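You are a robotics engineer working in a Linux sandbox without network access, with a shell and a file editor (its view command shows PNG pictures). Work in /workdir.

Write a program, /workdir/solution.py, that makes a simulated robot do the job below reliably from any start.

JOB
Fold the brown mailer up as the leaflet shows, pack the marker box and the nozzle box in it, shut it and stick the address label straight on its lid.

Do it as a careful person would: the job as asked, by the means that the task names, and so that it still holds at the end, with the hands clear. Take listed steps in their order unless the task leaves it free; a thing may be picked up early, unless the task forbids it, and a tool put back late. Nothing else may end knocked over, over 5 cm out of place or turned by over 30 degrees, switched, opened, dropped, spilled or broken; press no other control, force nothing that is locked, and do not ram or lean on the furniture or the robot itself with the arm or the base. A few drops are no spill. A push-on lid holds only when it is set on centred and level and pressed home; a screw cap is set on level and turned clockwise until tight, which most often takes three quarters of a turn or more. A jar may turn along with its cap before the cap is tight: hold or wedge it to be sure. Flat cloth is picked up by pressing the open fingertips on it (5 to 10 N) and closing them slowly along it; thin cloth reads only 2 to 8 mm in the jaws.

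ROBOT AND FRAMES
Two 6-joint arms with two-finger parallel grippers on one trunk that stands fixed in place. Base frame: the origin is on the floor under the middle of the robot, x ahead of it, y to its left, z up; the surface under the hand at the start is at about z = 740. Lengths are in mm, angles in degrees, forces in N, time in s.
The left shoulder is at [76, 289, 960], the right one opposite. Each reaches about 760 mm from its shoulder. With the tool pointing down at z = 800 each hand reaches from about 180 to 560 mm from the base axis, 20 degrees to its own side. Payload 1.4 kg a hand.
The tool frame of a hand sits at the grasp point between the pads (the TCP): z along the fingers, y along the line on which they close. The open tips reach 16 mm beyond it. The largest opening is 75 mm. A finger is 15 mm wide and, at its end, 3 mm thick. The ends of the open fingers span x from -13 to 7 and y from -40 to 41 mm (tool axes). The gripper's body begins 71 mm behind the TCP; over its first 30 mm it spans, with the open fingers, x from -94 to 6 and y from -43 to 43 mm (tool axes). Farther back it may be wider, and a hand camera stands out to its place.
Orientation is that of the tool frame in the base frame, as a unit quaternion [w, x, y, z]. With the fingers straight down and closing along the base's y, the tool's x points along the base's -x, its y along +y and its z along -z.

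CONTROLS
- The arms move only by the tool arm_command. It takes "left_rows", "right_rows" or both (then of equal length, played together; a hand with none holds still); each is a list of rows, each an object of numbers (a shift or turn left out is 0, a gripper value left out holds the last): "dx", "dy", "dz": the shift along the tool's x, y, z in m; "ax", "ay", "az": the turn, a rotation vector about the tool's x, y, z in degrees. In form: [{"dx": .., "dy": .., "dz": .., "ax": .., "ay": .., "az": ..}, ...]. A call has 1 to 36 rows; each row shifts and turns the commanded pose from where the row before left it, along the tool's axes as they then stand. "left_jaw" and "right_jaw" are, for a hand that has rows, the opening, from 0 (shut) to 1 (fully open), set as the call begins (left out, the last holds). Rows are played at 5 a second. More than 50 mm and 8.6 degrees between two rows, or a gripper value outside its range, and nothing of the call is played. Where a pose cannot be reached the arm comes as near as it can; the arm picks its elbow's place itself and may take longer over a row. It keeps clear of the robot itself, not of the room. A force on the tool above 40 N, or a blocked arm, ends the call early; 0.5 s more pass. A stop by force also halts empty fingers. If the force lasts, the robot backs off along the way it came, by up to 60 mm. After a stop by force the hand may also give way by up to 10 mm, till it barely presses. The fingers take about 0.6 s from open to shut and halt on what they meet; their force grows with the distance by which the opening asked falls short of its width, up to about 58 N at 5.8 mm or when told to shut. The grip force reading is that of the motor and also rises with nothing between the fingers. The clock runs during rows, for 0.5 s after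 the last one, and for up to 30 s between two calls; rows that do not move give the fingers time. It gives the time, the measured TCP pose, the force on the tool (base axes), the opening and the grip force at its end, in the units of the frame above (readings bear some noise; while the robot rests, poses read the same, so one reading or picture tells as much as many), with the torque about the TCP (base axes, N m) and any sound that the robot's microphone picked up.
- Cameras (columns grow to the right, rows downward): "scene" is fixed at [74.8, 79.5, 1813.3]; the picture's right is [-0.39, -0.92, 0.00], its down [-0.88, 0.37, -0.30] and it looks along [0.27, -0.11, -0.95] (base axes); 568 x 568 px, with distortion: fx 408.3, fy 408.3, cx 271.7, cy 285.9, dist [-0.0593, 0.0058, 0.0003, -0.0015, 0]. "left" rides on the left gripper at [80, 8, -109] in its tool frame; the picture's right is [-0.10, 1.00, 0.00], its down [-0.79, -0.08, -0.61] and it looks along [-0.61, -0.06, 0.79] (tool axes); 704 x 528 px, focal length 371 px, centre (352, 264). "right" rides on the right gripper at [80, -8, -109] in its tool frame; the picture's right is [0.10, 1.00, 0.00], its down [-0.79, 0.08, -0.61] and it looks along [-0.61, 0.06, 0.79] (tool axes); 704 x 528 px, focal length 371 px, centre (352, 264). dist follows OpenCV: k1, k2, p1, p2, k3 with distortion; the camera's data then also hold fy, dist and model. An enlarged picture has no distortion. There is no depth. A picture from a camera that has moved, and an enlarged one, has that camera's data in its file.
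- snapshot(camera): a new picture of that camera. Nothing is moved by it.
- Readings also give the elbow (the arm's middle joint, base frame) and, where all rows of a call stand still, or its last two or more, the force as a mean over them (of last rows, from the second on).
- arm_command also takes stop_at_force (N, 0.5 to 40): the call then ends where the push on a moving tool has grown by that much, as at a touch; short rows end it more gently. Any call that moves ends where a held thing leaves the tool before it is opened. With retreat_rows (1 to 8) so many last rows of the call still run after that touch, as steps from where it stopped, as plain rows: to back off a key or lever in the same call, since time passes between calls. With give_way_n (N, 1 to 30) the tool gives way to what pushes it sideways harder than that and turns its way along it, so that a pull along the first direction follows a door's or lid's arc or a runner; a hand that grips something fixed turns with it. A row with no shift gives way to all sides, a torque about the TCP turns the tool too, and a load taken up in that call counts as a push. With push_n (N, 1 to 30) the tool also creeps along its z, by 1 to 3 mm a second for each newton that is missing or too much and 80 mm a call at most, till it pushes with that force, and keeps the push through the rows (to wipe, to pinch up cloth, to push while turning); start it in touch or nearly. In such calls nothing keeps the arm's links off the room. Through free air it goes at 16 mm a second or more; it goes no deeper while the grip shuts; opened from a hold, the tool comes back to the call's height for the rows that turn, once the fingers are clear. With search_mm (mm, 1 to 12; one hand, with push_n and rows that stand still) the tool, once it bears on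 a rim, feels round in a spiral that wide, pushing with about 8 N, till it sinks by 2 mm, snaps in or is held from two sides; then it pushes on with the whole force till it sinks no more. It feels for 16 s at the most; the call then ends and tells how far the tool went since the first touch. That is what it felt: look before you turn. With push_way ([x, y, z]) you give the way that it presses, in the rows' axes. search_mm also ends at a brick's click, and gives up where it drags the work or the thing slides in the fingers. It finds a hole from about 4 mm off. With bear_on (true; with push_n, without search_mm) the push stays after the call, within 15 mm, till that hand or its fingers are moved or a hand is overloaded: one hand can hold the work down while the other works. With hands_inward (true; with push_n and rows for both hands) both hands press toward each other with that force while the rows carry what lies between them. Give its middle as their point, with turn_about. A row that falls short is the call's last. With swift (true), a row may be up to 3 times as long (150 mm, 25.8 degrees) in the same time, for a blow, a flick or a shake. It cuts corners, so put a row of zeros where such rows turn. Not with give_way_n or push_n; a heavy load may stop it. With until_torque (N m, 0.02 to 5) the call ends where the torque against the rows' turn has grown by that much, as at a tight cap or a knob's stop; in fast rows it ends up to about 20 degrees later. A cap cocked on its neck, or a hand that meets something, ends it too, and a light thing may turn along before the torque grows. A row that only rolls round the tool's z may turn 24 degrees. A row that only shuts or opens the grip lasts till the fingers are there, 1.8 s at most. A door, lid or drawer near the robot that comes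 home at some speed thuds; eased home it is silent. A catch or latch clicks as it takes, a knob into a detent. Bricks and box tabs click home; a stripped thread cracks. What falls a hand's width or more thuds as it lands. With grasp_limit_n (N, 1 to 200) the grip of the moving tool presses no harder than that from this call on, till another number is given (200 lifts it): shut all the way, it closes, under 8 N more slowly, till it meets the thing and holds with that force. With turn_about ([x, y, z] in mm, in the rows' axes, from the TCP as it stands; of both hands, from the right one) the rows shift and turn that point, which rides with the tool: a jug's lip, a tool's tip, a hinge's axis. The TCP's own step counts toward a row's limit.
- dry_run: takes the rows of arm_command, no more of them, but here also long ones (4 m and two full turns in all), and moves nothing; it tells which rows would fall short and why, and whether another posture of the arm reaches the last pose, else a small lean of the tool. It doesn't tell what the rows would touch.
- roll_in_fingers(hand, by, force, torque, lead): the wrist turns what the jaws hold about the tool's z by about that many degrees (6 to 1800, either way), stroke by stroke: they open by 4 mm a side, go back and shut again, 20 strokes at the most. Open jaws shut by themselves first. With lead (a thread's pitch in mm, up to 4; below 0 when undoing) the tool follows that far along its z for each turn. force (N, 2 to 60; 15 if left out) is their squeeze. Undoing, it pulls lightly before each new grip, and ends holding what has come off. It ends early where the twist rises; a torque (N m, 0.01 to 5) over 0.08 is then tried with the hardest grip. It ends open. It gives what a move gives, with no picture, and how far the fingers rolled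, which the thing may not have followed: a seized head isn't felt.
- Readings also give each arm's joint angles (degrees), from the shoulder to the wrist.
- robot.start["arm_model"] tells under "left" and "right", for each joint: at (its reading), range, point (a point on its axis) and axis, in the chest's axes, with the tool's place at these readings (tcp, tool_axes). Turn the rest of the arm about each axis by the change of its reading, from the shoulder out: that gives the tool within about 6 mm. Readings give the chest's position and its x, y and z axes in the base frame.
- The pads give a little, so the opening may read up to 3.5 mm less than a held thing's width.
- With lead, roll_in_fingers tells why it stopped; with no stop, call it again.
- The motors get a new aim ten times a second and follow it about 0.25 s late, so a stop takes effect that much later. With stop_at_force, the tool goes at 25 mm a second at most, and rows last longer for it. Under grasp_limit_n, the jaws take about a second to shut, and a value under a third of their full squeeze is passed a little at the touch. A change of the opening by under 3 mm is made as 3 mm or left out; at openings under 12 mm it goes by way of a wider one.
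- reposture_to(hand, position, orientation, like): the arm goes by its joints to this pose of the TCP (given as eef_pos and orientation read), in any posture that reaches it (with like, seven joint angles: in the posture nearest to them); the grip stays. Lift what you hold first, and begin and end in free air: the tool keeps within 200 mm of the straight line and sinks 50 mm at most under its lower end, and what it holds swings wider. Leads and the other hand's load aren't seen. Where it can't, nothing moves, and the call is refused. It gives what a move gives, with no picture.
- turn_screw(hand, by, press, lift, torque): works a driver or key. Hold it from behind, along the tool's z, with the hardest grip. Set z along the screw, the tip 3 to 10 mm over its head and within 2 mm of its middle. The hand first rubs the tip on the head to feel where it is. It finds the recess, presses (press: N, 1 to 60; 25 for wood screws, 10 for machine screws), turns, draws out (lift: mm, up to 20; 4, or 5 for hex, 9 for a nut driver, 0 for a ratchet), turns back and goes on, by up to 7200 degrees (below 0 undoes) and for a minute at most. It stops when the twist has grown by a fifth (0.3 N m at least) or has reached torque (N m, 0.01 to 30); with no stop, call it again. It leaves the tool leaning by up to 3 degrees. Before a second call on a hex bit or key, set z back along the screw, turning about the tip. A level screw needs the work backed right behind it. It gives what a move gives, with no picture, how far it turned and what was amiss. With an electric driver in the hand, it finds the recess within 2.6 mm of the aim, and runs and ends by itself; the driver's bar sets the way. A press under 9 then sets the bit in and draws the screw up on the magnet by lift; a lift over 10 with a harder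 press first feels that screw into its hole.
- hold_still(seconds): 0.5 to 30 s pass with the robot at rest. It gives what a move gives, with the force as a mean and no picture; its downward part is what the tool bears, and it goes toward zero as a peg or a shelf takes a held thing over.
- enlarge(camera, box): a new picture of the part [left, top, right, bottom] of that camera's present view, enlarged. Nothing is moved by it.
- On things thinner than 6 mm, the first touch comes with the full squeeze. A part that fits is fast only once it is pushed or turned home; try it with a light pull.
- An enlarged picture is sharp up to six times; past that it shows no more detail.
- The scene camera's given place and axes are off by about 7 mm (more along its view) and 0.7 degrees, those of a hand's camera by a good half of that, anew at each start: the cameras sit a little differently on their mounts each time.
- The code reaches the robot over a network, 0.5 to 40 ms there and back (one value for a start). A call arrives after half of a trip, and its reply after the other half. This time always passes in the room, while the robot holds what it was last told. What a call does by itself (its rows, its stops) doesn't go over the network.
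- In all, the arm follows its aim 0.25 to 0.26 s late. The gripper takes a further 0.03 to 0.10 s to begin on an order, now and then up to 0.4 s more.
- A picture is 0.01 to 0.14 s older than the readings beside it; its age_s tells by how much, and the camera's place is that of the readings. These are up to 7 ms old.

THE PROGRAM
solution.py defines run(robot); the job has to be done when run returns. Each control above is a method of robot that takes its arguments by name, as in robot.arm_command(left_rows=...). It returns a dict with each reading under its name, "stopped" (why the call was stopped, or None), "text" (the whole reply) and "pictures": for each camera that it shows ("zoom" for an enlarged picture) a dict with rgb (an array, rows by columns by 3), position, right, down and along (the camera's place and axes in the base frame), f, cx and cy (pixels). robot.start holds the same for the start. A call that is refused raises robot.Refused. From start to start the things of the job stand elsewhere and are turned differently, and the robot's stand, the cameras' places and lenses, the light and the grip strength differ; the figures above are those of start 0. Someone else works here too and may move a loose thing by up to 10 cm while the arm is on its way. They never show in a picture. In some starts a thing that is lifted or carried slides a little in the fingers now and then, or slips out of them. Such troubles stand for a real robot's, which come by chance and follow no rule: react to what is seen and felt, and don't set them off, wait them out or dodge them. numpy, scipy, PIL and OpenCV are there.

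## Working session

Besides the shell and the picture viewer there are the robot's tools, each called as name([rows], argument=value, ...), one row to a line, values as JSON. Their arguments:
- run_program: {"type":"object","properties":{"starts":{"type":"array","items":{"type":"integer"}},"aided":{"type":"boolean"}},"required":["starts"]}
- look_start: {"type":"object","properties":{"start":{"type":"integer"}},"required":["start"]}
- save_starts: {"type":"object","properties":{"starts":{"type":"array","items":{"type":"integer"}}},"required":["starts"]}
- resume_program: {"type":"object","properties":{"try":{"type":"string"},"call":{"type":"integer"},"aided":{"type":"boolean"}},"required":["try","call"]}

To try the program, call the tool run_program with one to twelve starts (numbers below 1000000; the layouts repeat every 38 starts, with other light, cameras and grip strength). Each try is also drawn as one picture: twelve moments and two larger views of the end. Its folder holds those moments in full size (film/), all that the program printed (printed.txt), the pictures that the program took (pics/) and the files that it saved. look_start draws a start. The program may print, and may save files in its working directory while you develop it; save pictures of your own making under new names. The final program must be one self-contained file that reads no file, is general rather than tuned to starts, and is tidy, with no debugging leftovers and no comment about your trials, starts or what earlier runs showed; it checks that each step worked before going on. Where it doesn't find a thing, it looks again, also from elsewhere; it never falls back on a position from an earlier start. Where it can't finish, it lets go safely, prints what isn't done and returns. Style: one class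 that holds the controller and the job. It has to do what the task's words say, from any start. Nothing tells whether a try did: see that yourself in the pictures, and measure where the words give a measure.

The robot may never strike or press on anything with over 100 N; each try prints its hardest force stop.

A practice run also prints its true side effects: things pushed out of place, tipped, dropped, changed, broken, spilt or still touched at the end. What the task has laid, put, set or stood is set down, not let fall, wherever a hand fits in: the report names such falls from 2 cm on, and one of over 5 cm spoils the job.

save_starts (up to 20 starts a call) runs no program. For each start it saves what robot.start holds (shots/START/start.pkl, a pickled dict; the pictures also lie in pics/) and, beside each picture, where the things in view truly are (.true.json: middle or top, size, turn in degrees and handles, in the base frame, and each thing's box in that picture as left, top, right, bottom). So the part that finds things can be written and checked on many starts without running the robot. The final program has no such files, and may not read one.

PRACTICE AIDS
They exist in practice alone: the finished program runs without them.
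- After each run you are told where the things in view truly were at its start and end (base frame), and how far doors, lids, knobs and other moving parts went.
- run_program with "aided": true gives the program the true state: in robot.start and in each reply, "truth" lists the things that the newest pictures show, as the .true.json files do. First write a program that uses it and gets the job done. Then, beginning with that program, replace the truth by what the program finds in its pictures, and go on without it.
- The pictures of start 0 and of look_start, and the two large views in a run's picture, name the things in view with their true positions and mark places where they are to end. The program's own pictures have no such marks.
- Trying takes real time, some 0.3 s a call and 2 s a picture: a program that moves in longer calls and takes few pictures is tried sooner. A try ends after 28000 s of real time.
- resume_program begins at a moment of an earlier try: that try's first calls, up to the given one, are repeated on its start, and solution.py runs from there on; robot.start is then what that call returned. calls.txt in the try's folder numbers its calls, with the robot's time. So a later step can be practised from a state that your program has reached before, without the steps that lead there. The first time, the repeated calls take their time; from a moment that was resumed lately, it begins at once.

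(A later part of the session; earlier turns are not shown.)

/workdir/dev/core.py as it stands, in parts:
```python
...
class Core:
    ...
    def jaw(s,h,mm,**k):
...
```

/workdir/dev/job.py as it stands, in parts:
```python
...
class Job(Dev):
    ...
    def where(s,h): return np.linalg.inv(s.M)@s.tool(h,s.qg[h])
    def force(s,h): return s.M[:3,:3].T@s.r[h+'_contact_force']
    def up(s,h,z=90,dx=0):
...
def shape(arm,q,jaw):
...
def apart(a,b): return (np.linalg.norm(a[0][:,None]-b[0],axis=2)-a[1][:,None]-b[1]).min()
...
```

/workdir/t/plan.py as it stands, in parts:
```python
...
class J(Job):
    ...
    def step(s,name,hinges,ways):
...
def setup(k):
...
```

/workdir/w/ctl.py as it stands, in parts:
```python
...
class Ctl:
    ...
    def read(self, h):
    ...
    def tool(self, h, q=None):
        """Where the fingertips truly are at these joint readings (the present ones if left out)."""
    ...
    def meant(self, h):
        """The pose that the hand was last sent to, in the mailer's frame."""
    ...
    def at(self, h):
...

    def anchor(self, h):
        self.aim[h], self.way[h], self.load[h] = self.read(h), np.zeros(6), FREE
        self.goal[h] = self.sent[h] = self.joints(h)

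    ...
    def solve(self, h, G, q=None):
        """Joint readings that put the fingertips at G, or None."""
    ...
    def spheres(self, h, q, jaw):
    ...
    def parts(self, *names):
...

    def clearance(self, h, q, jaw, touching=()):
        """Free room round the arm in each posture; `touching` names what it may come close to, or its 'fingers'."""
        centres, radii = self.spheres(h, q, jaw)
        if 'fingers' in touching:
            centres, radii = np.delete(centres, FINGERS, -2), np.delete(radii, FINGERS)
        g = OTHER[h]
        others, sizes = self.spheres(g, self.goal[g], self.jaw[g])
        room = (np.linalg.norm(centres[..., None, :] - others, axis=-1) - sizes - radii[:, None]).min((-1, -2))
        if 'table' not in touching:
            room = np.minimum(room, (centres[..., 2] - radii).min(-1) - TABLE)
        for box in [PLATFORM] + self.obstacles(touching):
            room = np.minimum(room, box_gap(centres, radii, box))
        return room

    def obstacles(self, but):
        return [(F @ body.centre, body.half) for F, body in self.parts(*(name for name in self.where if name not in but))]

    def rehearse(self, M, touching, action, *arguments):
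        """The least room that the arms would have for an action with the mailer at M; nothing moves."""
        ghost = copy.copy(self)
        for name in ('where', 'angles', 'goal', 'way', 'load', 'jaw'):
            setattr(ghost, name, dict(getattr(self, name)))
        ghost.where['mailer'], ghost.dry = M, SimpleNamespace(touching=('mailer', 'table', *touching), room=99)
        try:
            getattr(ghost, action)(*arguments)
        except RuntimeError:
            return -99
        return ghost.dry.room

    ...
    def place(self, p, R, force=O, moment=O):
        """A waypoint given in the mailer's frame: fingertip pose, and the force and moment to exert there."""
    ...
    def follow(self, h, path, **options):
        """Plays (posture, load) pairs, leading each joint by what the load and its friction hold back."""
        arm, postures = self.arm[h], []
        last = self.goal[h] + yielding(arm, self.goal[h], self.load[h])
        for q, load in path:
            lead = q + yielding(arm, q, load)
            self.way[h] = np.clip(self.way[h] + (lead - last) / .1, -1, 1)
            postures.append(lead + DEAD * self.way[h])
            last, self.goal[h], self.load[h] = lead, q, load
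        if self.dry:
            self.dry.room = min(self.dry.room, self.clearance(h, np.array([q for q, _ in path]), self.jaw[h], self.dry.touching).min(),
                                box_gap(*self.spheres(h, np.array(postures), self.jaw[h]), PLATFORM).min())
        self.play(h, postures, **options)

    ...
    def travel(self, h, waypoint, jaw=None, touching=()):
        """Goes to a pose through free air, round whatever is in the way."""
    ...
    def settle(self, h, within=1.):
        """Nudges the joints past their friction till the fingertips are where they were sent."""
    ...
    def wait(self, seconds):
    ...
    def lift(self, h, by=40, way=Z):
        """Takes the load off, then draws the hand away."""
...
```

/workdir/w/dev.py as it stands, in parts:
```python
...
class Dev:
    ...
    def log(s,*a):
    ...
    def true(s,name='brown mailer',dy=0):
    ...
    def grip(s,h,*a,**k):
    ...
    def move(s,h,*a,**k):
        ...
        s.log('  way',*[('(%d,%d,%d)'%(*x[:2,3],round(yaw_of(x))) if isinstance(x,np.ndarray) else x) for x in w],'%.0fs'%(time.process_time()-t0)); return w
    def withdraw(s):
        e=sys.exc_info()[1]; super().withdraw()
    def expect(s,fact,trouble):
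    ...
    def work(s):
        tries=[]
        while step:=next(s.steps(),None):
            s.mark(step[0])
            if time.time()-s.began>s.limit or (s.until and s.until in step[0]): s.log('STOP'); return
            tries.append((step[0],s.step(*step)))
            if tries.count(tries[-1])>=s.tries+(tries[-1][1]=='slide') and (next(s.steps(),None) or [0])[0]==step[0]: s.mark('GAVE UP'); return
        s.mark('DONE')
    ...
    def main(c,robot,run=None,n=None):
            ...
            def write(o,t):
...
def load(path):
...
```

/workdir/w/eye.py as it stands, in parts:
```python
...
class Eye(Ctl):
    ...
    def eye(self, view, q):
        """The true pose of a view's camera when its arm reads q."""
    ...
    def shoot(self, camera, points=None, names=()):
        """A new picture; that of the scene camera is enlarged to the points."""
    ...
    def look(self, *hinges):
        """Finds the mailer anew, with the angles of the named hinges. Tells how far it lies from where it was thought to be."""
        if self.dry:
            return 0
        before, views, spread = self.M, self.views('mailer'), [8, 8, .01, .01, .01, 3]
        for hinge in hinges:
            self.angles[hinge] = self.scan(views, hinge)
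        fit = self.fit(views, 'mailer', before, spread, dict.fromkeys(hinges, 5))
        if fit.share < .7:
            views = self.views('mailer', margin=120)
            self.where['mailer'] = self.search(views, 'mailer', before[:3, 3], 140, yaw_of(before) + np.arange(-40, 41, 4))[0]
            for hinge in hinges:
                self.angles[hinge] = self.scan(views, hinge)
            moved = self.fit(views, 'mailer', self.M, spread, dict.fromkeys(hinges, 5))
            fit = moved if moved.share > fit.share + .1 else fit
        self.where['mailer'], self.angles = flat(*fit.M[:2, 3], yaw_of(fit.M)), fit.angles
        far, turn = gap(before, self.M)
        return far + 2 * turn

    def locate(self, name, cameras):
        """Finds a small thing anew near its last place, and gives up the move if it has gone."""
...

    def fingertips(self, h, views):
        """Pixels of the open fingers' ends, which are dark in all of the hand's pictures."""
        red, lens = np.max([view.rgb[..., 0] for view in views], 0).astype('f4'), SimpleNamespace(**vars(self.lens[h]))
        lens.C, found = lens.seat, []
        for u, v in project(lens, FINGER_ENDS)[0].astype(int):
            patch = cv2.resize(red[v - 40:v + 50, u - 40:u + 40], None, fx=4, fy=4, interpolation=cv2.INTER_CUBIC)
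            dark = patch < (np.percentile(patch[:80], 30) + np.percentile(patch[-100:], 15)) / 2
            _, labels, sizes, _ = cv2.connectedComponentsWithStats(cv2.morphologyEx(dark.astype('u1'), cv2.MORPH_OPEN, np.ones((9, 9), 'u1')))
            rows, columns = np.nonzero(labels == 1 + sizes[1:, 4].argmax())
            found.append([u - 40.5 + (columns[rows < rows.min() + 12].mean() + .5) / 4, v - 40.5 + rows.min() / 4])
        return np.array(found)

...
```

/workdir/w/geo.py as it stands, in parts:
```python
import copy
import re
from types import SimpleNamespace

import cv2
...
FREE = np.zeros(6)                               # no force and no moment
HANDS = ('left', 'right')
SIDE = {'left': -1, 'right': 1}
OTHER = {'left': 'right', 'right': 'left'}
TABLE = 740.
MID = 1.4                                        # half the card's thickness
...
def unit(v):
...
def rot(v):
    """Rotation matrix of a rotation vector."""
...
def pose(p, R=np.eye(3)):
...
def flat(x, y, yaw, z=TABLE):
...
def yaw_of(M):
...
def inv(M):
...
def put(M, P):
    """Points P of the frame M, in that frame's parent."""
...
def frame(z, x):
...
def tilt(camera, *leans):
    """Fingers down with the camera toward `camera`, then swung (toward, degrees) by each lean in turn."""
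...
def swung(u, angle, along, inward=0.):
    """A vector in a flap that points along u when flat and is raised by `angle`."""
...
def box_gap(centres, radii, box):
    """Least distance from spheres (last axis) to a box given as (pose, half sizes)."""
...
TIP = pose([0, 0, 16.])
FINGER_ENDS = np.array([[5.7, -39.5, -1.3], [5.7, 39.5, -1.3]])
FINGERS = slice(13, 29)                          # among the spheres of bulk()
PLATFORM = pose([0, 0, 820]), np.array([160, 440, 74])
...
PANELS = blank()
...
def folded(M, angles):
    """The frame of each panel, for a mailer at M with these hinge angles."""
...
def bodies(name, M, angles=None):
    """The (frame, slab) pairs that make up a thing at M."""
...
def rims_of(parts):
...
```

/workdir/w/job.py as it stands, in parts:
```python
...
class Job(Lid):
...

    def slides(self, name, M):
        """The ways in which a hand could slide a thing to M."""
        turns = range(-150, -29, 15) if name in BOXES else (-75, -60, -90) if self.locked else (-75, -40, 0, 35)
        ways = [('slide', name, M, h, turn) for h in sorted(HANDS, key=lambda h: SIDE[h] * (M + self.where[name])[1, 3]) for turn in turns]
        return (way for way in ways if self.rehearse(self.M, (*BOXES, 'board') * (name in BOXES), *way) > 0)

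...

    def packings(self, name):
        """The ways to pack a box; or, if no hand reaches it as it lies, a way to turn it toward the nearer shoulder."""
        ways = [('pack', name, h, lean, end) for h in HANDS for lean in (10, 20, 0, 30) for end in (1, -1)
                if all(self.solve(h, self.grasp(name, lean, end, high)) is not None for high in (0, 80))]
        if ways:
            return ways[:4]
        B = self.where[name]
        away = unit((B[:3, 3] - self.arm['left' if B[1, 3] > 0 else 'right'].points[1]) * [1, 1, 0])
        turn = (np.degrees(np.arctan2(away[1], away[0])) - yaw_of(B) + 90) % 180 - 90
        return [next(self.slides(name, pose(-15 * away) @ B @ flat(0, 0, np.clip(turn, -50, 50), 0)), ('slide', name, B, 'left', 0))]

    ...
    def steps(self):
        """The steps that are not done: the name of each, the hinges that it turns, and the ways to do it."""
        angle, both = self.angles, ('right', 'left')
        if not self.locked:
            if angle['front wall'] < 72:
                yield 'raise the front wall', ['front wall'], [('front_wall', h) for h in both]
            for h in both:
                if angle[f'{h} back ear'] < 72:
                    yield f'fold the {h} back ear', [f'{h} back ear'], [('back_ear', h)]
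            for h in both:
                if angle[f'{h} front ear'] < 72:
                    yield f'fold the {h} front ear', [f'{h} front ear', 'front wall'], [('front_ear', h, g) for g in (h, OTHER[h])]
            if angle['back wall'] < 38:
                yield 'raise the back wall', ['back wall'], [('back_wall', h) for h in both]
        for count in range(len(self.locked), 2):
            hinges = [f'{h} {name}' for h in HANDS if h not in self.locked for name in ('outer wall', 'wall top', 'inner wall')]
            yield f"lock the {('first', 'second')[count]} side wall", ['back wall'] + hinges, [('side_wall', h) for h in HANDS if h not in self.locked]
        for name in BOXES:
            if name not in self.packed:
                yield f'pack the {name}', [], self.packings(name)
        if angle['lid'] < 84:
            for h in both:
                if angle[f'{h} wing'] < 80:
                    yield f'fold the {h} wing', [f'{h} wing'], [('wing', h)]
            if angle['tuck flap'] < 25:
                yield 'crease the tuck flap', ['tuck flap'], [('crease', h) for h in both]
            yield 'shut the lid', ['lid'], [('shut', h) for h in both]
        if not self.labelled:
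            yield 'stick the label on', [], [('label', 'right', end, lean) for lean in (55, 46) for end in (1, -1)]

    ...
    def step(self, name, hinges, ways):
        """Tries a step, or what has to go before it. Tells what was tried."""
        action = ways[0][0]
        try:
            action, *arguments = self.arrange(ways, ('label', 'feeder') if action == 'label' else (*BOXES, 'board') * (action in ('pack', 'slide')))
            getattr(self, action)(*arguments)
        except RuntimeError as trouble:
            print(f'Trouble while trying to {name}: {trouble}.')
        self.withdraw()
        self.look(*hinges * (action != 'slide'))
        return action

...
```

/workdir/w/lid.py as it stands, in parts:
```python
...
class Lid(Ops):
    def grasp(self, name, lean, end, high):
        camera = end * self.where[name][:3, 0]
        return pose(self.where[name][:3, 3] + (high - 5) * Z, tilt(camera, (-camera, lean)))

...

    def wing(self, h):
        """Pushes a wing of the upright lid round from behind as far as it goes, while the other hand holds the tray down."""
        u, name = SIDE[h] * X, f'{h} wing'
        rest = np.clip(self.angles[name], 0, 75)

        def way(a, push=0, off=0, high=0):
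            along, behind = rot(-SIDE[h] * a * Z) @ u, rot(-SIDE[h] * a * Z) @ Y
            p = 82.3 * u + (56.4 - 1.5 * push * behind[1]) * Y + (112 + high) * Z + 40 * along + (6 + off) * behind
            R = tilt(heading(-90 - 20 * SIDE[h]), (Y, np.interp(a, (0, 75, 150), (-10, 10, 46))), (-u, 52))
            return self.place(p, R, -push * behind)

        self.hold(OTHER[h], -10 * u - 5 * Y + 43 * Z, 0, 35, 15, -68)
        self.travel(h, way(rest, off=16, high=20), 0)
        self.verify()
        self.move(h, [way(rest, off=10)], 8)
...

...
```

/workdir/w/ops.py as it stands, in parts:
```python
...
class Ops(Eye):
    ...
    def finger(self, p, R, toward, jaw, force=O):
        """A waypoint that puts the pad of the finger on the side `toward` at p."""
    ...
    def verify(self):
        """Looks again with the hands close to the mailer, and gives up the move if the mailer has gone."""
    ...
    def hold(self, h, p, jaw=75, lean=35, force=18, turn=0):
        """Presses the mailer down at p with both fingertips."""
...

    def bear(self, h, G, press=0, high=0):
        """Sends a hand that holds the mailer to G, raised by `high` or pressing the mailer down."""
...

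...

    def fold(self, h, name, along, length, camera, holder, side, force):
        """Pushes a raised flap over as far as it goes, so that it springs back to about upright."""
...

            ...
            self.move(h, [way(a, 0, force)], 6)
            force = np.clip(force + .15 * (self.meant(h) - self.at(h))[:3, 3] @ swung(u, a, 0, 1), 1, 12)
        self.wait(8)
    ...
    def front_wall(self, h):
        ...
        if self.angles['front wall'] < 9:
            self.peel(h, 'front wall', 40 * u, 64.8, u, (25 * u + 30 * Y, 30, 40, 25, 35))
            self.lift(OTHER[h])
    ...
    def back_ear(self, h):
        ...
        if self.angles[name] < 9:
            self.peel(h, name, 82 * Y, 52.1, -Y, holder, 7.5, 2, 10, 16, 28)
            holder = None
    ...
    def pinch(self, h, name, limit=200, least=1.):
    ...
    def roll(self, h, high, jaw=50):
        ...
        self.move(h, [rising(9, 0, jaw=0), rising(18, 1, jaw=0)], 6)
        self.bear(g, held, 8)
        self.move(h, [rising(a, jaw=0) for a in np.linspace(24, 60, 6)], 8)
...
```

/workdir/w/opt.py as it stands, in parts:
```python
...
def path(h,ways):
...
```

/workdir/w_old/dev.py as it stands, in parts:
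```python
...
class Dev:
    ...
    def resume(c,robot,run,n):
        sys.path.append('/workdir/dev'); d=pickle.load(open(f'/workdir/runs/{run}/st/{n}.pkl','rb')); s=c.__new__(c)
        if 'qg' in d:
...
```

```bash
cd /workdir
cat t/plan.py; cat > /tmp/bx.py <<'E'
import json,glob,numpy as np
for k in range(38):
    T={}
    for f in glob.glob(f'/workdir/shots/{k}/pics/*scene.true.json'):
        d=json.load(open(f)); d=d if isinstance(d,list) else d.get('things',d)
        for t in d: T[t['name']]=t
    o=[]
    for n in('marker box','nozzle box'):
        if n in T:
            c=np.array(T[n]['centre'][:2])-(76,289); o.append('%s r%d rel%d'%(T[n]['centre'][:2],np.linalg.norm(c),(T[n]['yaw']+90-np.degrees(np.arctan2(c[1],c[0]))+90)%180-90))
    print(k,*o)
E
python /tmp/bx.py
```

```text
import sys,json; sys.path.insert(0,'/workdir/w')
from stub import *
from job import *
def truth(i):
    D={}
    for c in ('scene','left','right'):
        for t in json.load(open(f'/workdir/shots/{i}/pics/000_{c}.true.json'))['things']: D[t['name']]=t
    return D
class J(Job):
    def look(s,*a): return 0
    def locate(s,*a): pass
    def settle(s,*a): pass
    def expect(s,f,t):
        if 'place' in t: super().expect(f,t)
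    def joints(s,h): return s.goal[h] if hasattr(s,'log') else super().joints(h)
    def play(s,h,p,**k): s.sent[h]=p[-1]; s.reading={**s.reading,h+'_width':max(s.jaw[h],2)}
    def call(s,*a,**k): pass
    def arrange(s,ways,t):
        w=super().arrange(ways,t); k=0 if w[0]=='slide' else ways.index(w)
        s.log.append('[%s%s%d %d,%d,%d]'%(w[1][:4]*(w[1]!='mailer'),w[3][0],w[4],*w[2][:2,3],round(yaw_of(w[2]))) if w[0]=='slide' else ''.join(x[0] for x in w[0].split('_'))+(str(k) if k else '')); return w
    def step(s,name,hinges,ways):
        import io,contextlib
        o=io.StringIO()
        with contextlib.redirect_stdout(o): a=super().step(name,hinges,ways)
        if o.getvalue(): raise RuntimeError(o.getvalue().strip())
        return a
def setup(k):
    r=Stub(k); s=J(r); s.log=[]; T=truth(k); W=pickle.load(open(f'/tmp/ov{k}.pkl','rb'))[1]
    f=lambda n,dy,z: flat(*T[n]['centre'][:2],T[n]['yaw']+dy,z)
    s.where={'mailer':f('brown mailer',0,740)}; m=s.M[:2,3]
    s.where['leaflet']=W.get('leaflet',flat(m[0]+200,m[1]+370,-90))
    for n in BOXES: s.where[n]=f(n,90,758)
    s.where['board']=between(*(s.where[n] for n in BOXES),.5); s.where['board'][2,3]=744
    s.where['label']=s.where['feeder']=f('address label',0,815) if 'address label' in T else flat(380,-400,-90,815)
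    s.table=(min(262,m[0]-150),1100)
    for h in HANDS: s.park(h)
    return s
if __name__=='__main__':
  for k in map(int,sys.argv[1:]):
    t=time.time(); s=setup(k); o='(%d,%d,%d)'%(*s.M[:2,3],yaw_of(s.M))
    try: s.work()
    except RuntimeError as e: s.log.append(f'FAIL {e}')
    print(k,o,' '.join(s.log),'%.0fs'%(time.time()-t),flush=True)
0 [382.0, 368.0] r316 rel29 [440.0, 308.0] r364 rel41
1 [522.0, 435.0] r469 rel-81 [597.0, 473.0] r552 rel-82
2 [456.0, 243.0] r382 rel-51 [385.0, 198.0] r322 rel-41
3 [463.0, 416.0] r407 rel-58 [408.0, 352.0] r337 rel-50
4 [361.0, 427.0] r316 rel-22 [365.0, 343.0] r294 rel-7
5 [281.0, 346.0] r212 rel-64 [345.0, 401.0] r291 rel-71
6 [460.0, 273.0] r384 rel-46 [397.0, 218.0] r328 rel-36
7 [436.0, 293.0] r360 rel-8 [448.0, 376.0] r382 rel-21
8 [411.0, 289.0] r335 rel63 [336.0, 327.0] r262 rel54
9 [498.0, 334.0] r424 rel-4 [501.0, 250.0] r426 rel7
10 [394.0, 466.0] r363 rel-7 [425.0, 388.0] r362 rel6
11 [385.0, 406.0] r330 rel61 [468.0, 394.0] r405 rel67
12 [520.0, 389.0] r455 rel-34 [488.0, 312.0] r412 rel-25
13 [345.0, 510.0] r348 rel22 [419.0, 471.0] r388 rel34
14 [398.0, 247.0] r324 rel-5 [418.0, 328.0] r344 rel-19
15 [396.0, 333.0] r323 rel-24 [371.0, 253.0] r297 rel-10
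16 [369.0, 345.0] r298 rel-74 [293.0, 309.0] r217 rel-69
17 [422.0, 301.0] r346 rel-61 [495.0, 343.0] r422 rel-67
18 [410.0, 493.0] r391 rel78 [331.0, 465.0] r309 rel75
19 [412.0, 367.0] r344 rel0 [392.0, 449.0] r354 rel-13
20 [483.0, 335.0] r409 rel35 [539.0, 273.0] r463 rel43
21 [506.0, 294.0] r430 rel-33 [460.0, 223.0] r389 rel-23
22 [482.0, 166.0] r424 rel7 [496.0, 248.0] r421 rel-3
23 [427.0, 455.0] r388 rel0 [463.0, 379.0] r397 rel11
24 [443.0, 370.0] r375 rel-76 [518.0, 406.0] r457 rel-78
25 [653.0, 351.0] r580 rel-82 [571.0, 330.0] r496 rel-80
26 [506.0, 414.0] r447 rel-17 [505.0, 330.0] r430 rel-6
27 [489.0, 385.0] r424 rel14 [451.0, 459.0] r411 rel3
28 [422.0, 478.0] r394 rel83 [500.0, 510.0] r478 rel84
29 [306.0, 312.0] r231 rel8 [327.0, 231.0] r257 rel27
30 [347.0, 242.0] r275 rel-32 [403.0, 304.0] r327 rel-44
31 [348.0, 263.0] r273 rel-88 [264.0, 269.0] r189 rel-87
32 [314.0, 192.0] r257 rel21 [316.0, 276.0] r240 rel2
33 [430.0, 357.0] r360 rel-29 [403.0, 278.0] r327 rel-17
34 [476.0, 280.0] r400 rel49 [413.0, 336.0] r340 rel40
35 [412.0, 330.0] r338 rel-64 [483.0, 375.0] r415 rel-69
36 [497.0, 435.0] r445 rel-74 [428.0, 387.0] r365 rel-70
37 [403.0, 277.0] r327 rel-4 [413.0, 360.0] r344 rel-18
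```

```bash
cd /workdir; python - <<'E'
import re
def sub(f,a,b):
    s=open(f).read(); assert s.count(a)==1,(f,a,s.count(a)); open(f,'w').write(s.replace(a,b))
def between(f,a,b,new):
    s=open(f).read(); i=s.index(a); j=s.index(b,i+1) if b else len(s); open(f,'w').write(s[:i]+new+s[j:])
open('/workdir/dev/ed.py','w').write('''def sub(f,a,b):
    f='/workdir/w/'+f; s=open(f).read(); assert s.count(a)==1,(f,a,s.count(a)); open(f,'w').write(s.replace(a,b))
def span(f,a,b,new):
    f='/workdir/w/'+f; s=open(f).read(); assert s.count(a)==1,(f,a,s.count(a)); i=s.index(a); j=s.index(b,i+1) if b else len(s); open(f,'w').write(s[:i]+new+s[j:])
''')
E
python - <<'E'
import sys; sys.path.insert(0,'/workdir/dev')
from ed import *
sub('geo.py',"FINGER_ENDS = np.array([[5.7, -39.5, -1.3], [5.7, 39.5, -1.3]])","FINGER_ENDS = np.array([[5.7, -39., 0], [5.7, 39., 0]])")
span('ctl.py',"    def clearance(self","    def obstacles",'''    def apart(self, h, centres, radii, postures):
        """Free room between spheres of an arm and the rest of the robot, its other arm being as `postures` say."""
        g = OTHER[h]
        others, sizes = self.spheres(g, postures[g], self.jaw[g])
        room = (np.linalg.norm(centres[..., None, :] - others, axis=-1) - sizes - radii[:, None]).min((-1, -2))
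        return np.minimum(room, box_gap(centres, radii, PLATFORM))

    def clearance(self, h, q, jaw, touching=()):
        """Free room round the arm in each posture; `touching` names what it may come close to, or its 'fingers'."""
        centres, radii = self.spheres(h, q, jaw)
        if 'fingers' in touching:
            centres, radii = np.delete(centres, FINGERS, -2), np.delete(radii, FINGERS)
        room = self.apart(h, centres, radii, self.goal)
        if 'table' not in touching:
            room = np.minimum(room, (centres[..., 2] - radii).min(-1) - TABLE)
        for box in self.obstacles(touching):
            room = np.minimum(room, box_gap(centres, radii, box))
        return room

''')
sub('ctl.py',"('where', 'angles', 'goal', 'way', 'load', 'jaw')","('where', 'angles', 'goal', 'sent', 'way', 'load', 'jaw')")
sub('ctl.py',"""        if self.dry:
            return
        poses, g =""","""        if self.dry:
            self.sent[h] = postures[-1]
            return
        poses, g =""")
sub('ctl.py',"box_gap(*self.spheres(h, np.array(postures), self.jaw[h]), PLATFORM).min())","self.apart(h, *self.spheres(h, np.array(postures), self.jaw[h]), self.sent).min())")
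sub('ctl.py',"""    def anchor(self, h):""","""    def lag(self, h):
        return (self.meant(h) - self.at(h))[:3, 3]

    def anchor(self, h):""")
span('ops.py',"    def bear(self","    def fold(self",'''    def bear(self, h, G, force=O, high=0):
        """Sends a hand that holds the mailer to G, raised by `high` or bearing on the mailer with a force."""
        self.move(h, [self.place(G[:3, 3] + high * Z, G[:3, :3], force)], 8)

    def carry(self, M, h, name, camera, lean):
        """Pinches an upright flap and moves the mailer to M by it."""
        panel, F = PANELS[name], folded(np.eye(4), self.angles)[name]
        p = put(F, panel.hinge + (26 * panel.out + 86 * Y if 'ear' in name else 42 * panel.out + 45 * camera))
        across = np.eye(3) - np.outer(F[:3, 2], F[:3, 2])
        R = frame(across @ tilt(camera, (-camera, lean))[:, 2], across @ camera)
        self.travel(h, self.place(p - 55 * R[:, 2], R), 28)
        self.verify()
        self.move(h, [self.place(p, R)], 10)
        self.settle(h, 1.5)
        self.pinch(h, name, 30)
        self.move(h, [self.place(p + Z, R)])
        self.where['mailer'] = M
        self.move(h, [self.place(p + Z, R)], 12, 3)
        self.settle(h, 2)
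        self.grip(h, 24)
        self.move(h, [self.place(p - 55 * R[:, 2], R)])

    def drag(self, M, h, turn):
        """Shifts the mailer to M under two fingertips, in short pulls that let no force build up."""
        shut = self.angles['lid'] > 80
        self.hold(h, (0, 0, 63 * shut), 60, 12, 7, turn)
        G, pressed, friction = self.meant(h), self.at(h), 3.
        for _ in range(30):
            way = put(inv(self.M), M[:3, 3])
            if np.linalg.norm(way) < 4:
                break
            self.where['mailer'] = self.M @ pose(way * min(1, 14 / np.linalg.norm(way)))
            self.bear(h, G, friction * unit(way) - 7 * Z)
            behind = (pressed - self.at(h))[:3, 3] * [1, 1, 0] * (not self.dry)
            self.where['mailer'], friction = self.M @ pose(-behind), np.clip(friction + .1 * behind @ unit(way), 1, 8)
        self.bear(h, G, -7 * Z)
        self.lift(h)

    def peel(self, h, name, along, length, camera, holder, push, side=0, jaw=42):
        """Raises a flat flap by the friction of one pad on its edge, far enough for it to stay off the table."""
        g, u, top = OTHER[h], PANELS[name].out, 44
        hinge = PANELS[name].hinge * [1, 1, 0] + along + (6 * np.sin(np.radians(side)) - .5) * Z

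        def way(a, inward=0, up=0, out=0, high=0, leaning=None):
            R = tilt(camera, (-camera, side), (-u, 8 + max(0, (leaning or a) - 14) * .55))
            G = self.finger(hinge + swung(u, a, length + out) + high * Z, R, u, jaw)[0]
            return G, self.place(O, R, swung(u, a, -inward, up))[1]

        self.travel(h, way(0, out=8, high=30), jaw)
        self.hold(g, *holder)
        self.verify()
        held, weight = self.meant(g), self.load[g][2] * Z
        self.move(h, [way(0, out=5, high=7)], 6)
        self.settle(h)
        self.move(h, [way(0, 0, -2, 3), way(0, 0, -5, 3)], 4)
        self.move(h, [way(0, 5.5, -5)], 4)
        self.bear(g, held, weight + u * push / 2)
        self.move(h, [way(0, push, -4)], 5)
        for angles in ((0, 1, 2, 4, 7, 10, 13), (15, 17), (19, 21), (24, 28), (33, 38, top)):
            self.move(h, [way(a, push * (1 - max(0, a - 24) / 60), push / 4 * min(1, (a + 1) / 14)) for a in angles], 4)
            self.expect(self.lag(h) @ swung(u, angles[-1], 1) < 18, f'the {h} hand slipped off the {name}')
        self.wait(4)
        self.move(h, [way(top * .7, 4, 1, leaning=top)], 8)
        self.bear(g, held, weight)
        self.move(h, [way(top * .45, leaning=top), way(top * .45, out=15, leaning=top), way(top * .45, out=15, high=35, leaning=top)], 8)
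        self.angles[name] = 18.

''')
sub('ops.py',"(self.meant(h) - self.at(h))[:3, 3] @ swung(u, a, 0, 1), 1, 12)","self.lag(h) @ swung(u, a, 0, 1), 1, 12)")
sub('ops.py',"self.peel(h, 'front wall', 40 * u, 64.8, u, (25 * u + 30 * Y, 30, 40, 25, 35))","self.peel(h, 'front wall', 32 * u, 64.8, u, (12 * u + 38 * Y, 30, 40, 25, 35), 13)")
sub('ops.py',"self.peel(h, name, 82 * Y, 52.1, -Y, holder, 7.5, 2, 10, 16, 28)","self.peel(h, name, 82 * Y, 52.1, -Y, holder, 7.5, 10, 32)")
sub('ops.py',"self.bear(g, held, 8)","self.bear(g, held, -8 * Z)")
span('job.py',"    def slides(self","    def packings",'''    def handles(self):
        """The flaps by which the mailer can be carried, each with a side for the hand's camera."""
        if self.angles['lid'] > 45:
            return []
        ears = [(f'{h} back ear', -Y) for h in HANDS if self.angles[f'{h} back ear'] > 70 and self.angles['back wall'] < 10]
        return [('front wall', u) for u in (X, -X) if self.angles['front wall'] > 70] + ears

    def shifts(self, M):
        """The ways in which a hand could bring the mailer to M."""
        hands = sorted(HANDS, key=lambda h: SIDE[h] * (M + self.M)[1, 3])
        ways = [('carry', M, h, *handle, lean) for lean in (10, 30, 42) for h in hands for handle in self.handles()]
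        ways = ways or [('drag', M, h, turn) for h in hands for turn in (-50, -90, 0)]
        return (way for way in ways if self.rehearse(self.M, (), *way) > 0)

    def arrange(self, ways, touching):
        """The first of these ways that is open where the mailer stands; else a way to bring it to where one is."""
        points = rims_of(bodies('mailer', np.eye(4), self.angles))[0, ::2]
        here, best = self.room(self.M, points), (0, None)
        for way in ways * bool(here > -2):
            if self.rehearse(self.M, touching, *way) > 0:
                return way
        yaws = range(-125, -54, 5) if self.handles() else [yaw_of(self.M)]
        spots = [(x, y, yaw) for x in range(335, 491, 15) for y in range(-240, 121, 15) for yaw in yaws]
        spots.sort(key=lambda p: np.linalg.norm((np.array(p) - (395, 0, -90)) * (1.5, .6, 4)))
        tried = np.zeros((1, 3))
        for spot in spots:
            M = flat(*spot)
            room = self.room(M, points)
            if room > best[0] and np.linalg.norm((tried - spot) * (1, .6, 3), axis=1).min() > 16 + len(tried) / 5:
                tried = np.r_[tried, [spot]]
                if min(self.room(between(self.M, M, t), points) for t in np.linspace(0, 1, 9)) > min(0, here) - 6:
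                    room = min(room, max(self.rehearse(M, touching, *way) for way in ways))
                    if room > best[0] and (way := next(self.shifts(M), None)):
                        best = room, way
            if best[0] > 10 - len(tried) / 6 and best[1] or len(tried) > 100:
                break
        self.expect(best[1], 'there is no place for the mailer')
        return best[1]

''')
span('job.py',"    def packings","    def withdraw",'''    def packings(self, name):
        """The ways to pack a box, the squarest grips first."""
        grips = [(end, lean, skew, side) for end in (1, -1) for lean in (10, 20, 0, 30, 40) for skew in (0, 14, -14, 25, -25) for side in (0, 12, -12)]
        grips.sort(key=lambda grip: abs(grip[1] - 12) + 2 * abs(grip[2]) + 4 * abs(grip[3]))
        ways = (('pack', name, h, grip) for grip in grips for h in HANDS
                if all(self.solve(h, self.grasp(name, *grip, high)) is not None for high in (0, 70)))
        return list(islice(ways, 4))

''')
sub('geo.py',"import re\n","import re\nfrom itertools import islice\n")
sub('job.py',"""            if angle['front wall'] < 72:
                yield 'raise the front wall', ['front wall'], [('front_wall', h) for h in both]
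""","""            if angle['front wall'] < 72:
                ears = [] if self.handles() else both
                yield ('raise the front wall', ['front wall'] + [f'{h} back ear' for h in ears],
                       [('front_wall', h) for h in both] + [('back_ear', h) for h in ears])
""")
sub('job.py',"(action in ('pack', 'slide'))","(action == 'pack')")
sub('job.py',"self.look(*hinges * (action != 'slide'))","self.look(*hinges)")
span('lid.py',"    def grasp(","    def wing(",'''    def grasp(self, name, end, lean, skew, side, high=0):
        """A pose with the fingers on the long sides of a box."""
        camera = rot(Z * skew) @ self.where[name][:3, 0] * end
        R = tilt(camera, (-camera, lean), (np.cross(Z, camera), side))
        return pose(self.where[name][:3, 3] + (high - 4 + abs(side) / 3) * Z, R)

    def pack(self, name, h, grip):
        """Takes a box by its long sides and lays it in the mailer, on what is there already."""
        floor = 2 * MID + 20 * len(self.packed)

        def laying(p, press=0):
            G = pose(p, rot(X * 7 + 0 * Z) @ rot(Z * 90 * (1 - SIDE[h] * grip[0]))) @ held
            return self.place(G[:3, 3], G[:3, :3], -press * Z)

        self.travel(h, (self.grasp(name, *grip, 70), FREE), 75)
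        self.locate(name, [h])
        self.move(h, [(self.grasp(name, *grip, 25), FREE)])
        self.settle(h, 1.5)
        self.move(h, [(self.grasp(name, *grip), FREE)], 8)
        self.pinch(h, name, 20, 38)
        held, over = inv(self.where[name]) @ self.tool(h), 190 * SIDE[h] * X - 20 * Y + 95 * Z
        self.move(h, [(self.grasp(name, *grip, 45), FREE), laying(over)])
        self.look()
        self.move(h, [laying(over), laying([0, -12, 95])])
        self.expect(self.reading[h + '_width'] > 38, f'the {name} has slipped out')
        held = self.in_hand(h, name, held)
        self.move(h, [laying([0, -12, 90])])
        self.settle(h, 1.5)
        self.move(h, [laying([0, -2, floor + 24]), laying([0, -2, floor + 12], 2)], 8)
        self.grip(h, min(75, self.reading[h + '_width'] + 12))
        self.move(h, [laying([0, -14, 95])], 10)
        self.where[name] = self.M @ pose([0, -2, floor + 10])
        self.locate(name, [h])
        del self.where[name]
        self.packed += (name,)

''')
sub('lid.py',"rot(X * 7 + 0 * Z)","rot(X * 7)")
sub('eye.py',"    def fingertips(self",'''    def in_hand(self, h, name, held):
        """Where the hand holds a box, in the box's frame; `held` is where it took it."""
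        if self.dry:
            return held
        self.where[name] = self.tool(h) @ inv(held)
        fit = self.fit([self.shoot(h)], name, self.where[name], [8, 3, 4, 4, 8, 8], reaches=(12, 8, 5, 3, 2))
        return inv(fit.M) @ self.tool(h) if fit.share > .5 else held

    def fingertips(self''')
sub('dev.py',"tries.count(tries[-1])>=s.tries+(tries[-1][1]=='slide')","tries.count(tries[-1])>=s.tries+(tries[-1][1] in('carry','drag'))")
sub('dev.py',"if isinstance(x,np.ndarray) else x for x in w]","if np.shape(x)==(4,4) else x for x in w]")
E
python - <<'E'
s=open('/workdir/t/plan.py').read()
i=s.index("        w=super().arrange"); j=s.index("    def step(")
s=s[:i]+'''        w=super().arrange(ways,t); mv=w[0] in('carry','drag'); k=0 if mv else ways.index(w)
        s.log.append('[%s %s %d,%d,%d]'%(w[0][0]+w[2][0],''.join(x[0] for x in w[3].split())+str(w[5]) if w[0]=='carry' else w[3],*w[1][:2,3],round(yaw_of(w[1]))) if mv else ''.join(x[0] for x in w[0].split('_'))+(str(k) if k else '')+(str(w[3][1:]).replace(' ','') if w[0]=='pack' and any(w[3][2:]) else '')); return w
'''+s[j:]
s=s.replace("    def settle(","    def in_hand(s,h,n,held): return held\n    def settle(")
open('/workdir/t/plan.py','w').write(s)
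E
export OPENBLAS_NUM_THREADS=1; (timeout 500 python t/plan.py 0 1 6 13 19 > /tmp/p1.txt 2>&1 &); timeout 500 python t/plan.py 24 25 35 28 31; sleep 5; cat /tmp/p1.txt
```

```text
24 (447,-25,-54) fw [cr fw10 395,0,-90] be be fe fe bw sw sw p p w w c s FAIL Trouble while trying to stick the label on: there is no place for the mailer. 25s
25 (470,5,-96) be2 [cr rbe10 425,-165,-75] fw be fe [cr fw10 395,0,-90] fe bw sw sw p(40,25,0) p1 w w c s FAIL Trouble while trying to stick the label on: there is no place for the mailer. 70s
35 (408,-31,-90) be2 [cr rbe30 470,-90,-70] fw be fe [cr fw10 395,-45,-95] fe bw sw [cr fw10 395,30,-90] sw p p w w c s FAIL Trouble while trying to stick the label on: there is no place for the mailer. 53s
28 (367,80,-109) [dl -50 395,30,-109] be2 [cr rbe10 410,120,-105] fw1 be [cl fw10 395,0,-90] fe fe bw sw [cl fw10 380,120,-90] sw p p w [cl fw10 395,0,-90] w c s FAIL Trouble while trying to stick the label on: there is no place for the mailer. 53s
31 (325,-120,-73) [dr -50 395,-150,-73] be2 FAIL Trouble while trying to raise the front wall: there is no place for the mailer. 26s
0 (382,-150,-122) [dr -50 410,0,-122] be2 [cr rbe10 440,-135,-75] fw be fe [cr fw10 380,-90,-95] fe bw sw [cr fw10 395,0,-90] sw p p w w c s FAIL Trouble while trying to stick the label on: there is no place for the mailer. 51s
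1 (477,57,-64) be3 [cl lbe10 425,-120,-75] fw [cr fw10 395,0,-90] be fe fe bw sw sw p p(10,0,-12) w w c s FAIL Trouble while trying to stick the label on: there is no place for the mailer. 58s
6 (455,-174,-108) be2 [cr rbe10 440,-165,-75] fw be fe [cr fw10 395,-135,-95] fe bw sw sw p p [cr fw10 395,0,-90] w w c s FAIL Trouble while trying to stick the label on: there is no place for the mailer. 36s
13 (287,113,-102) be2 [cr rbe10 455,-15,-125] fw1 [cl fw10 365,30,-90] be fe fe bw1 [cl fw10 380,45,-95] sw [cl fw10 395,90,-70] sw p p [cl fw10 395,0,-90] w [cr fw10 395,-15,-85] w c s FAIL Trouble while trying to stick the label on: there is no place for the mailer. 55sTraceback (most recent call last):
  File "<stdin>", line 215, in <module>
  File "/workdir/dev/ed.py", line 2, in sub
    f='/workdir/w/'+f; s=open(f).read(); assert s.count(a)==1,(f,a,s.count(a)); open(f,'w').write(s.replace(a,b))
                                                ^^^^^^^^^^^^^
AssertionError: ('/workdir/w/dev.py', 'if isinstance(x,np.ndarray) else x for x in w]', 0)
```

```bash
cd /workdir; grep -n "def arrange" -A3 w/dev.py; cat > t/why.py <<'E'
import sys; sys.path.insert(0,'/workdir/t')
from plan import *
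def why(s,M,touching,*way):
    rec=[]
    class W(type(s)):
        def follow(g,h,path,**k):
            f=sys._getframe(1); fr=[]
            while f and f.f_code.co_name!='rehearse':
                if f.f_code.co_name not in('move','travel','bear'): fr.append('%s:%d'%(f.f_code.co_name,f.f_lineno))
                f=f.f_back
            g.fr=fr[0]; return super().follow(h,path,**k)
        def apart(g,h,c,r,postures):
            o,z=g.spheres(OTHER[h],postures[OTHER[h]],g.jaw[OTHER[h]]); D=np.linalg.norm(c[...,None,:]-o,axis=-1)-z-r[:,None]
            k='cmd' if postures is g.sent else 'goal'
            if hasattr(g,'fr') and c.ndim==3:
                i=np.unravel_index(D.argmin(),D.shape); rec.append((D.min().round(),k,'arm',g.fr,h[0],int(i[-2]),int(i[-1]))); rec.append((box_gap(c,r,PLATFORM).min().round(),k,'platform',g.fr,h[0]))
            return super().apart(h,c,r,postures)
        def clearance(g,h,q,jaw,touching=()):
            if hasattr(g,'fr') and np.ndim(q)==2:
                c,r=g.spheres(h,q,jaw)
                for n in g.where:
                    if n not in touching: rec.append((min(box_gap(c,r,(F@b.centre,b.half)).min() for F,b in g.parts(n)).round(),n,g.fr,h[0]))
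            return super().clearance(h,q,jaw,touching)
        def move(g,*a,**k):
            try: super().move(*a,**k)
            except RuntimeError as e: rec.append((-99,str(e),sys._getframe(1).f_lineno)); raise
        def travel(g,*a,**k):
            try: super().travel(*a,**k)
            except RuntimeError as e: rec.append((-99,str(e),sys._getframe(1).f_lineno)); raise
    t=copy.copy(s); t.__class__=W; r=t.rehearse(M,touching,*way)
    return round(r),[' '.join(map(str,x)) for x in sorted(rec,key=lambda x:x[0])[:3] if x[0]<12]
if __name__=='__main__':
    s=setup(35)
    for sp in((408,-31,-90),(395,0,-90),(440,0,-90),(400,-150,-90),(380,-150,-120),(450,60,-60)):
        for h in HANDS: print(sp,h,*why(s,flat(*sp),(),'front_wall',h))
    s.locked=HANDS; s.angles={n:90. for n in PANELS}; s.angles['bottom']=0
    for end in(1,-1): print(why(s,flat(380,0,-90),('label','feeder'),'label','right',end,55))
E
python t/why.py
```

```text
69:    def arrange(s,ways,t):
70-        t0=time.process_time(); w=super().arrange(ways,t)
71-        s.log('  way',*[('(%d,%d,%d)'%(*x[:2,3],round(yaw_of(x))) if isinstance(x,np.ndarray) else x) for x in w],'%.0fs'%(time.process_time()-t0)); return w
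72-    def withdraw(s):
(408, -31, -90) left -42 ['-42.0 cmd arm peel:93 l 30 34', '-41.0 cmd arm peel:93 l 30 34', '-40.0 cmd arm peel:93 l 30 34']
(408, -31, -90) right -26 ['-26.0 cmd arm peel:91 r 30 33', '-24.0 cmd arm peel:90 l 33 30', '-22.0 cmd arm peel:93 r 30 33']
(395, 0, -90) left -36 ['-36.0 cmd arm peel:91 l 30 33', '-36.0 cmd arm peel:93 l 30 33', '-32.0 cmd arm peel:93 l 30 34']
(395, 0, -90) right -36 ['-36.0 cmd arm peel:91 r 30 33', '-36.0 cmd arm peel:93 r 30 33', '-32.0 cmd arm peel:93 r 30 34']
(440, 0, -90) left -30 ['-30.0 cmd arm peel:91 l 30 33', '-28.0 cmd arm peel:90 r 33 30', '-25.0 cmd arm peel:93 l 30 33']
(440, 0, -90) right -29 ['-29.0 cmd arm peel:91 r 30 33', '-27.0 cmd arm peel:90 l 33 30', '-25.0 cmd arm peel:93 r 30 33']
(400, -150, -90) left -45 ['-45.0 cmd arm peel:93 l 30 33', '-38.0 cmd arm peel:93 l 30 33', '-33.0 cmd arm peel:93 l 30 33']
(400, -150, -90) right -23 ['-23.0 cmd arm peel:91 r 20 31', '-23.0 cmd arm peel:93 r 20 31', '-8.0 cmd arm peel:93 r 20 31']
(380, -150, -120) left -11 ['-11.0 cmd arm peel:93 l 2 31', '-9.0 cmd arm peel:91 l 30 32', '-9.0 cmd arm peel:93 l 2 31']
(380, -150, -120) right -53 ['-53.0 cmd arm peel:89 r 30 32', '-52.0 cmd arm peel:88 r 30 32', '-50.0 cmd arm peel:96 r 30 33']
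(450, 60, -60) left -75 ['-75.0 cmd arm peel:98 l 30 34', '-71.0 cmd arm lift:268 r 34 30', '-60.0 cmd arm hold:32 r 33 29']
(450, 60, -60) right -4 ['-4.0 cmd arm peel:93 r 20 31', '1.0 cmd arm peel:93 r 20 31', '3.0 cmd arm peel:91 r 0 31']
(-6, ['-6.0 cmd arm label:152 r 13 19', '3.0 cmd arm label:153 r 19 6', '7.0 goal arm label:143 l 3 6'])
(-99, ['-99 the right hand cannot reach [380. -22. 902.] 142'])
```

```bash
cd /workdir; sed -i 's/if isinstance(x,np.ndarray) else x) for x in w\]/if isinstance(x,np.ndarray) and x.ndim==2 else x) for x in w]/' w/dev.py; cat > /tmp/e.py <<'E'
import sys; sys.path.insert(0,'/workdir/t')
from why import *
s=setup(35); del s.where['leaflet']
def pw(self,h,side,hx,turn,lean,lx):
    u=SIDE[h]*X; self.peel(h,'front wall',lx*u,64.8,u,(hx*u+38*Y,30,lean,25,turn),13,side)
type(s).pw=pw
S=((408,-31,-90),(370,0,-90),(460,0,-90),(400,-150,-90),(380,-150,-120),(450,60,-60),(420,-60,-70),(420,40,-110))
for side,hx,turn,lean,lx in[(sd,hx,t,40,32) for sd in(10,20,30) for hx in(12,) for t in(50,20,0,-25)]+[(20,0,20,40,26),(20,30,20,40,50),(20,50,20,40,70)]:
    print(side,hx,turn,lean,lx,[[round(s.rehearse(flat(*sp),(),'pw',h,side,hx,turn,lean,lx)) for h in HANDS] for sp in S],flush=True)
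E
timeout 550 python /tmp/e.py
```

```text
10 12 50 40 32 [[-10, -4], [-10, -10], [-99, -99], [-26, 1], [10, -19], [-99, 16], [-63, 13], [10, -66]]
10 12 20 40 32 [[-8, -6], [-3, -3], [-3, -3], [-30, 1], [5, -21], [-55, 14], [-55, 14], [11, -50]]
10 12 0 40 32 [[-13, -7], [-10, -10], [-8, -8], [-31, 7], [12, -23], [-53, 27], [-55, 28], [25, -50]]
10 12 -25 40 32 [[-13, -11], [-11, -11], [-11, -11], [-68, 3], [-18, -30], [-68, 2], [-59, 6], [7, -58]]
20 12 50 40 32 [[15, 14], [-3, -3], [-99, -99], [3, 5], [10, -12], [-99, 32], [-52, 26], [26, -13]]
20 12 20 40 32 [[11, 9], [-3, -3], [17, 17], [5, 5], [24, -12], [-15, 23], [-19, 37], [33, -14]]
20 12 0 40 32 [[7, 13], [-3, -3], [13, 13], [1, 27], [29, -12], [-15, 28], [-19, 47], [44, -14]]
20 12 -25 40 32 [[9, 12], [-3, -3], [7, 7], [-5, 26], [-18, -12], [-16, 20], [-51, 22], [23, -14]]
30 12 50 40 32 [[20, 32], [-5, -5], [-99, -99], [5, 5], [10, -11], [-99, 42], [8, 32], [36, 9]]
30 12 20 40 32 [[27, 28], [-5, -5], [35, 35], [6, 5], [31, -11], [13, 23], [8, 52], [50, 9]]
30 12 0 40 32 [[27, 33], [-5, -5], [34, 35], [10, 25], [34, -11], [12, 28], [5, 52], [52, 8]]
30 12 -25 40 32 [[26, 23], [-5, -5], [26, 26], [14, 25], [-18, -11], [6, 38], [5, 44], [42, 10]]
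20 0 20 40 26 [[16, 13], [-3, -3], [21, 21], [7, 24], [26, -9], [-12, 21], [-16, 41], [37, -11]]
20 30 20 40 50 [[10, 10], [-2, -2], [17, 18], [6, 27], [25, -21], [-10, 31], [-16, 41], [37, -10]]
20 50 20 40 70 [[9, 11], [-2, -2], [18, 18], [7, 27], [26, -31], [-4, 41], [-12, 45], [41, -5]]
```

```bash
cd /workdir; python - <<'E'
import sys; sys.path.insert(0,'/workdir/dev')
from ed import *
sub('ops.py',"(12 * u + 38 * Y, 30, 40, 25, 35), 13)","(12 * u + 38 * Y, 30, 40, 25, 10), 13, 22)")
sub('ctl.py',"""        room = (np.linalg.norm(centres[..., None, :] - others, axis=-1) - sizes - radii[:, None]).min((-1, -2))
        return np.minimum(room, box_gap(centres, radii, PLATFORM))""","""        room = (np.linalg.norm(centres[..., None, :] - others, axis=-1) - sizes - radii[:, None]).min((-1, -2))
        return np.minimum(room + 10 * (postures is self.sent), box_gap(centres, radii, PLATFORM))""")
E
cat > solution.py <<'E'
import os; os.environ['OPENBLAS_NUM_THREADS']='1'
import sys; sys.path.insert(0,'/workdir/w')
from job import *
from dev import *
cv2.setNumThreads(1)
class J(Dev,Job): verbose=True; limit=900; until='side wall'
def run(robot): J.main(robot)
E
export OPENBLAS_NUM_THREADS=1; (timeout 500 python t/plan.py 0 1 6 13 19 > /tmp/p1.txt 2>&1 &); timeout 500 python t/plan.py 24 25 35 28 31; sleep 15; cat /tmp/p1.txt
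```

```text
24 (447,-25,-54) fw [cr fw10 395,0,-90] be be fe fe bw sw sw p p w w c s l 9s
25 (470,5,-96) fw be be fe fe [cr fw10 410,-45,-95] bw sw sw p(40,25,0) p1 w [cr fw10 395,0,-90] w c s l 18s
35 (408,-31,-90) fw be be fe [cr fw10 395,-45,-95] fe bw sw [cr fw10 395,30,-90] sw p p w w c s l 11s
28 (367,80,-109) [dl -50 395,0,-109] fw1 be be [cl fw10 395,0,-90] fe fe bw sw [cl fw10 380,120,-90] sw p p w [cl fw10 395,0,-90] w c s FAIL Trouble while trying to stick the label on: there is no place for the mailer. 33s
31 (325,-120,-73) [dr -50 395,-150,-73] be2 [cr rbe10 395,-120,-95] fw [cr fw10 350,-120,-85] be fe [cr fw10 380,-105,-95] fe bw sw [cr fw10 395,0,-90] sw p p w [cl fw10 380,0,-80] w c s FAIL Trouble while trying to stick the label on: there is no place for the mailer. 30s
0 (382,-150,-122) [dr -50 410,0,-122] fw1 be [cr fw10 410,-90,-95] be fe fe bw sw [cr fw10 395,0,-90] sw p p w w c s FAIL Trouble while trying to stick the label on: there is no place for the mailer. 21s
1 (477,57,-64) fw [cl fw10 395,0,-90] be be fe fe bw sw sw p p(10,0,-12) w w c s l 10s
6 (455,-174,-108) fw be [cr fw10 395,-135,-95] be fe fe bw sw sw p p [cr fw10 395,0,-90] w w c s FAIL Trouble while trying to stick the label on: there is no place for the mailer. 20s
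13 (287,113,-102) be2 [cr rbe10 395,60,-95] fw be fe fe bw sw [cl fw10 395,90,-70] sw p p [cl fw10 395,0,-90] w [cr fw10 395,-15,-85] w c s [dr -50 440,-75,-85] l1 33s
19 (425,-7,-122) fw1 be [cr fw10 395,0,-90] be fe fe bw sw [cl fw10 395,60,-90] sw p p w [cl fw10 395,0,-90] w c s l 13s
```

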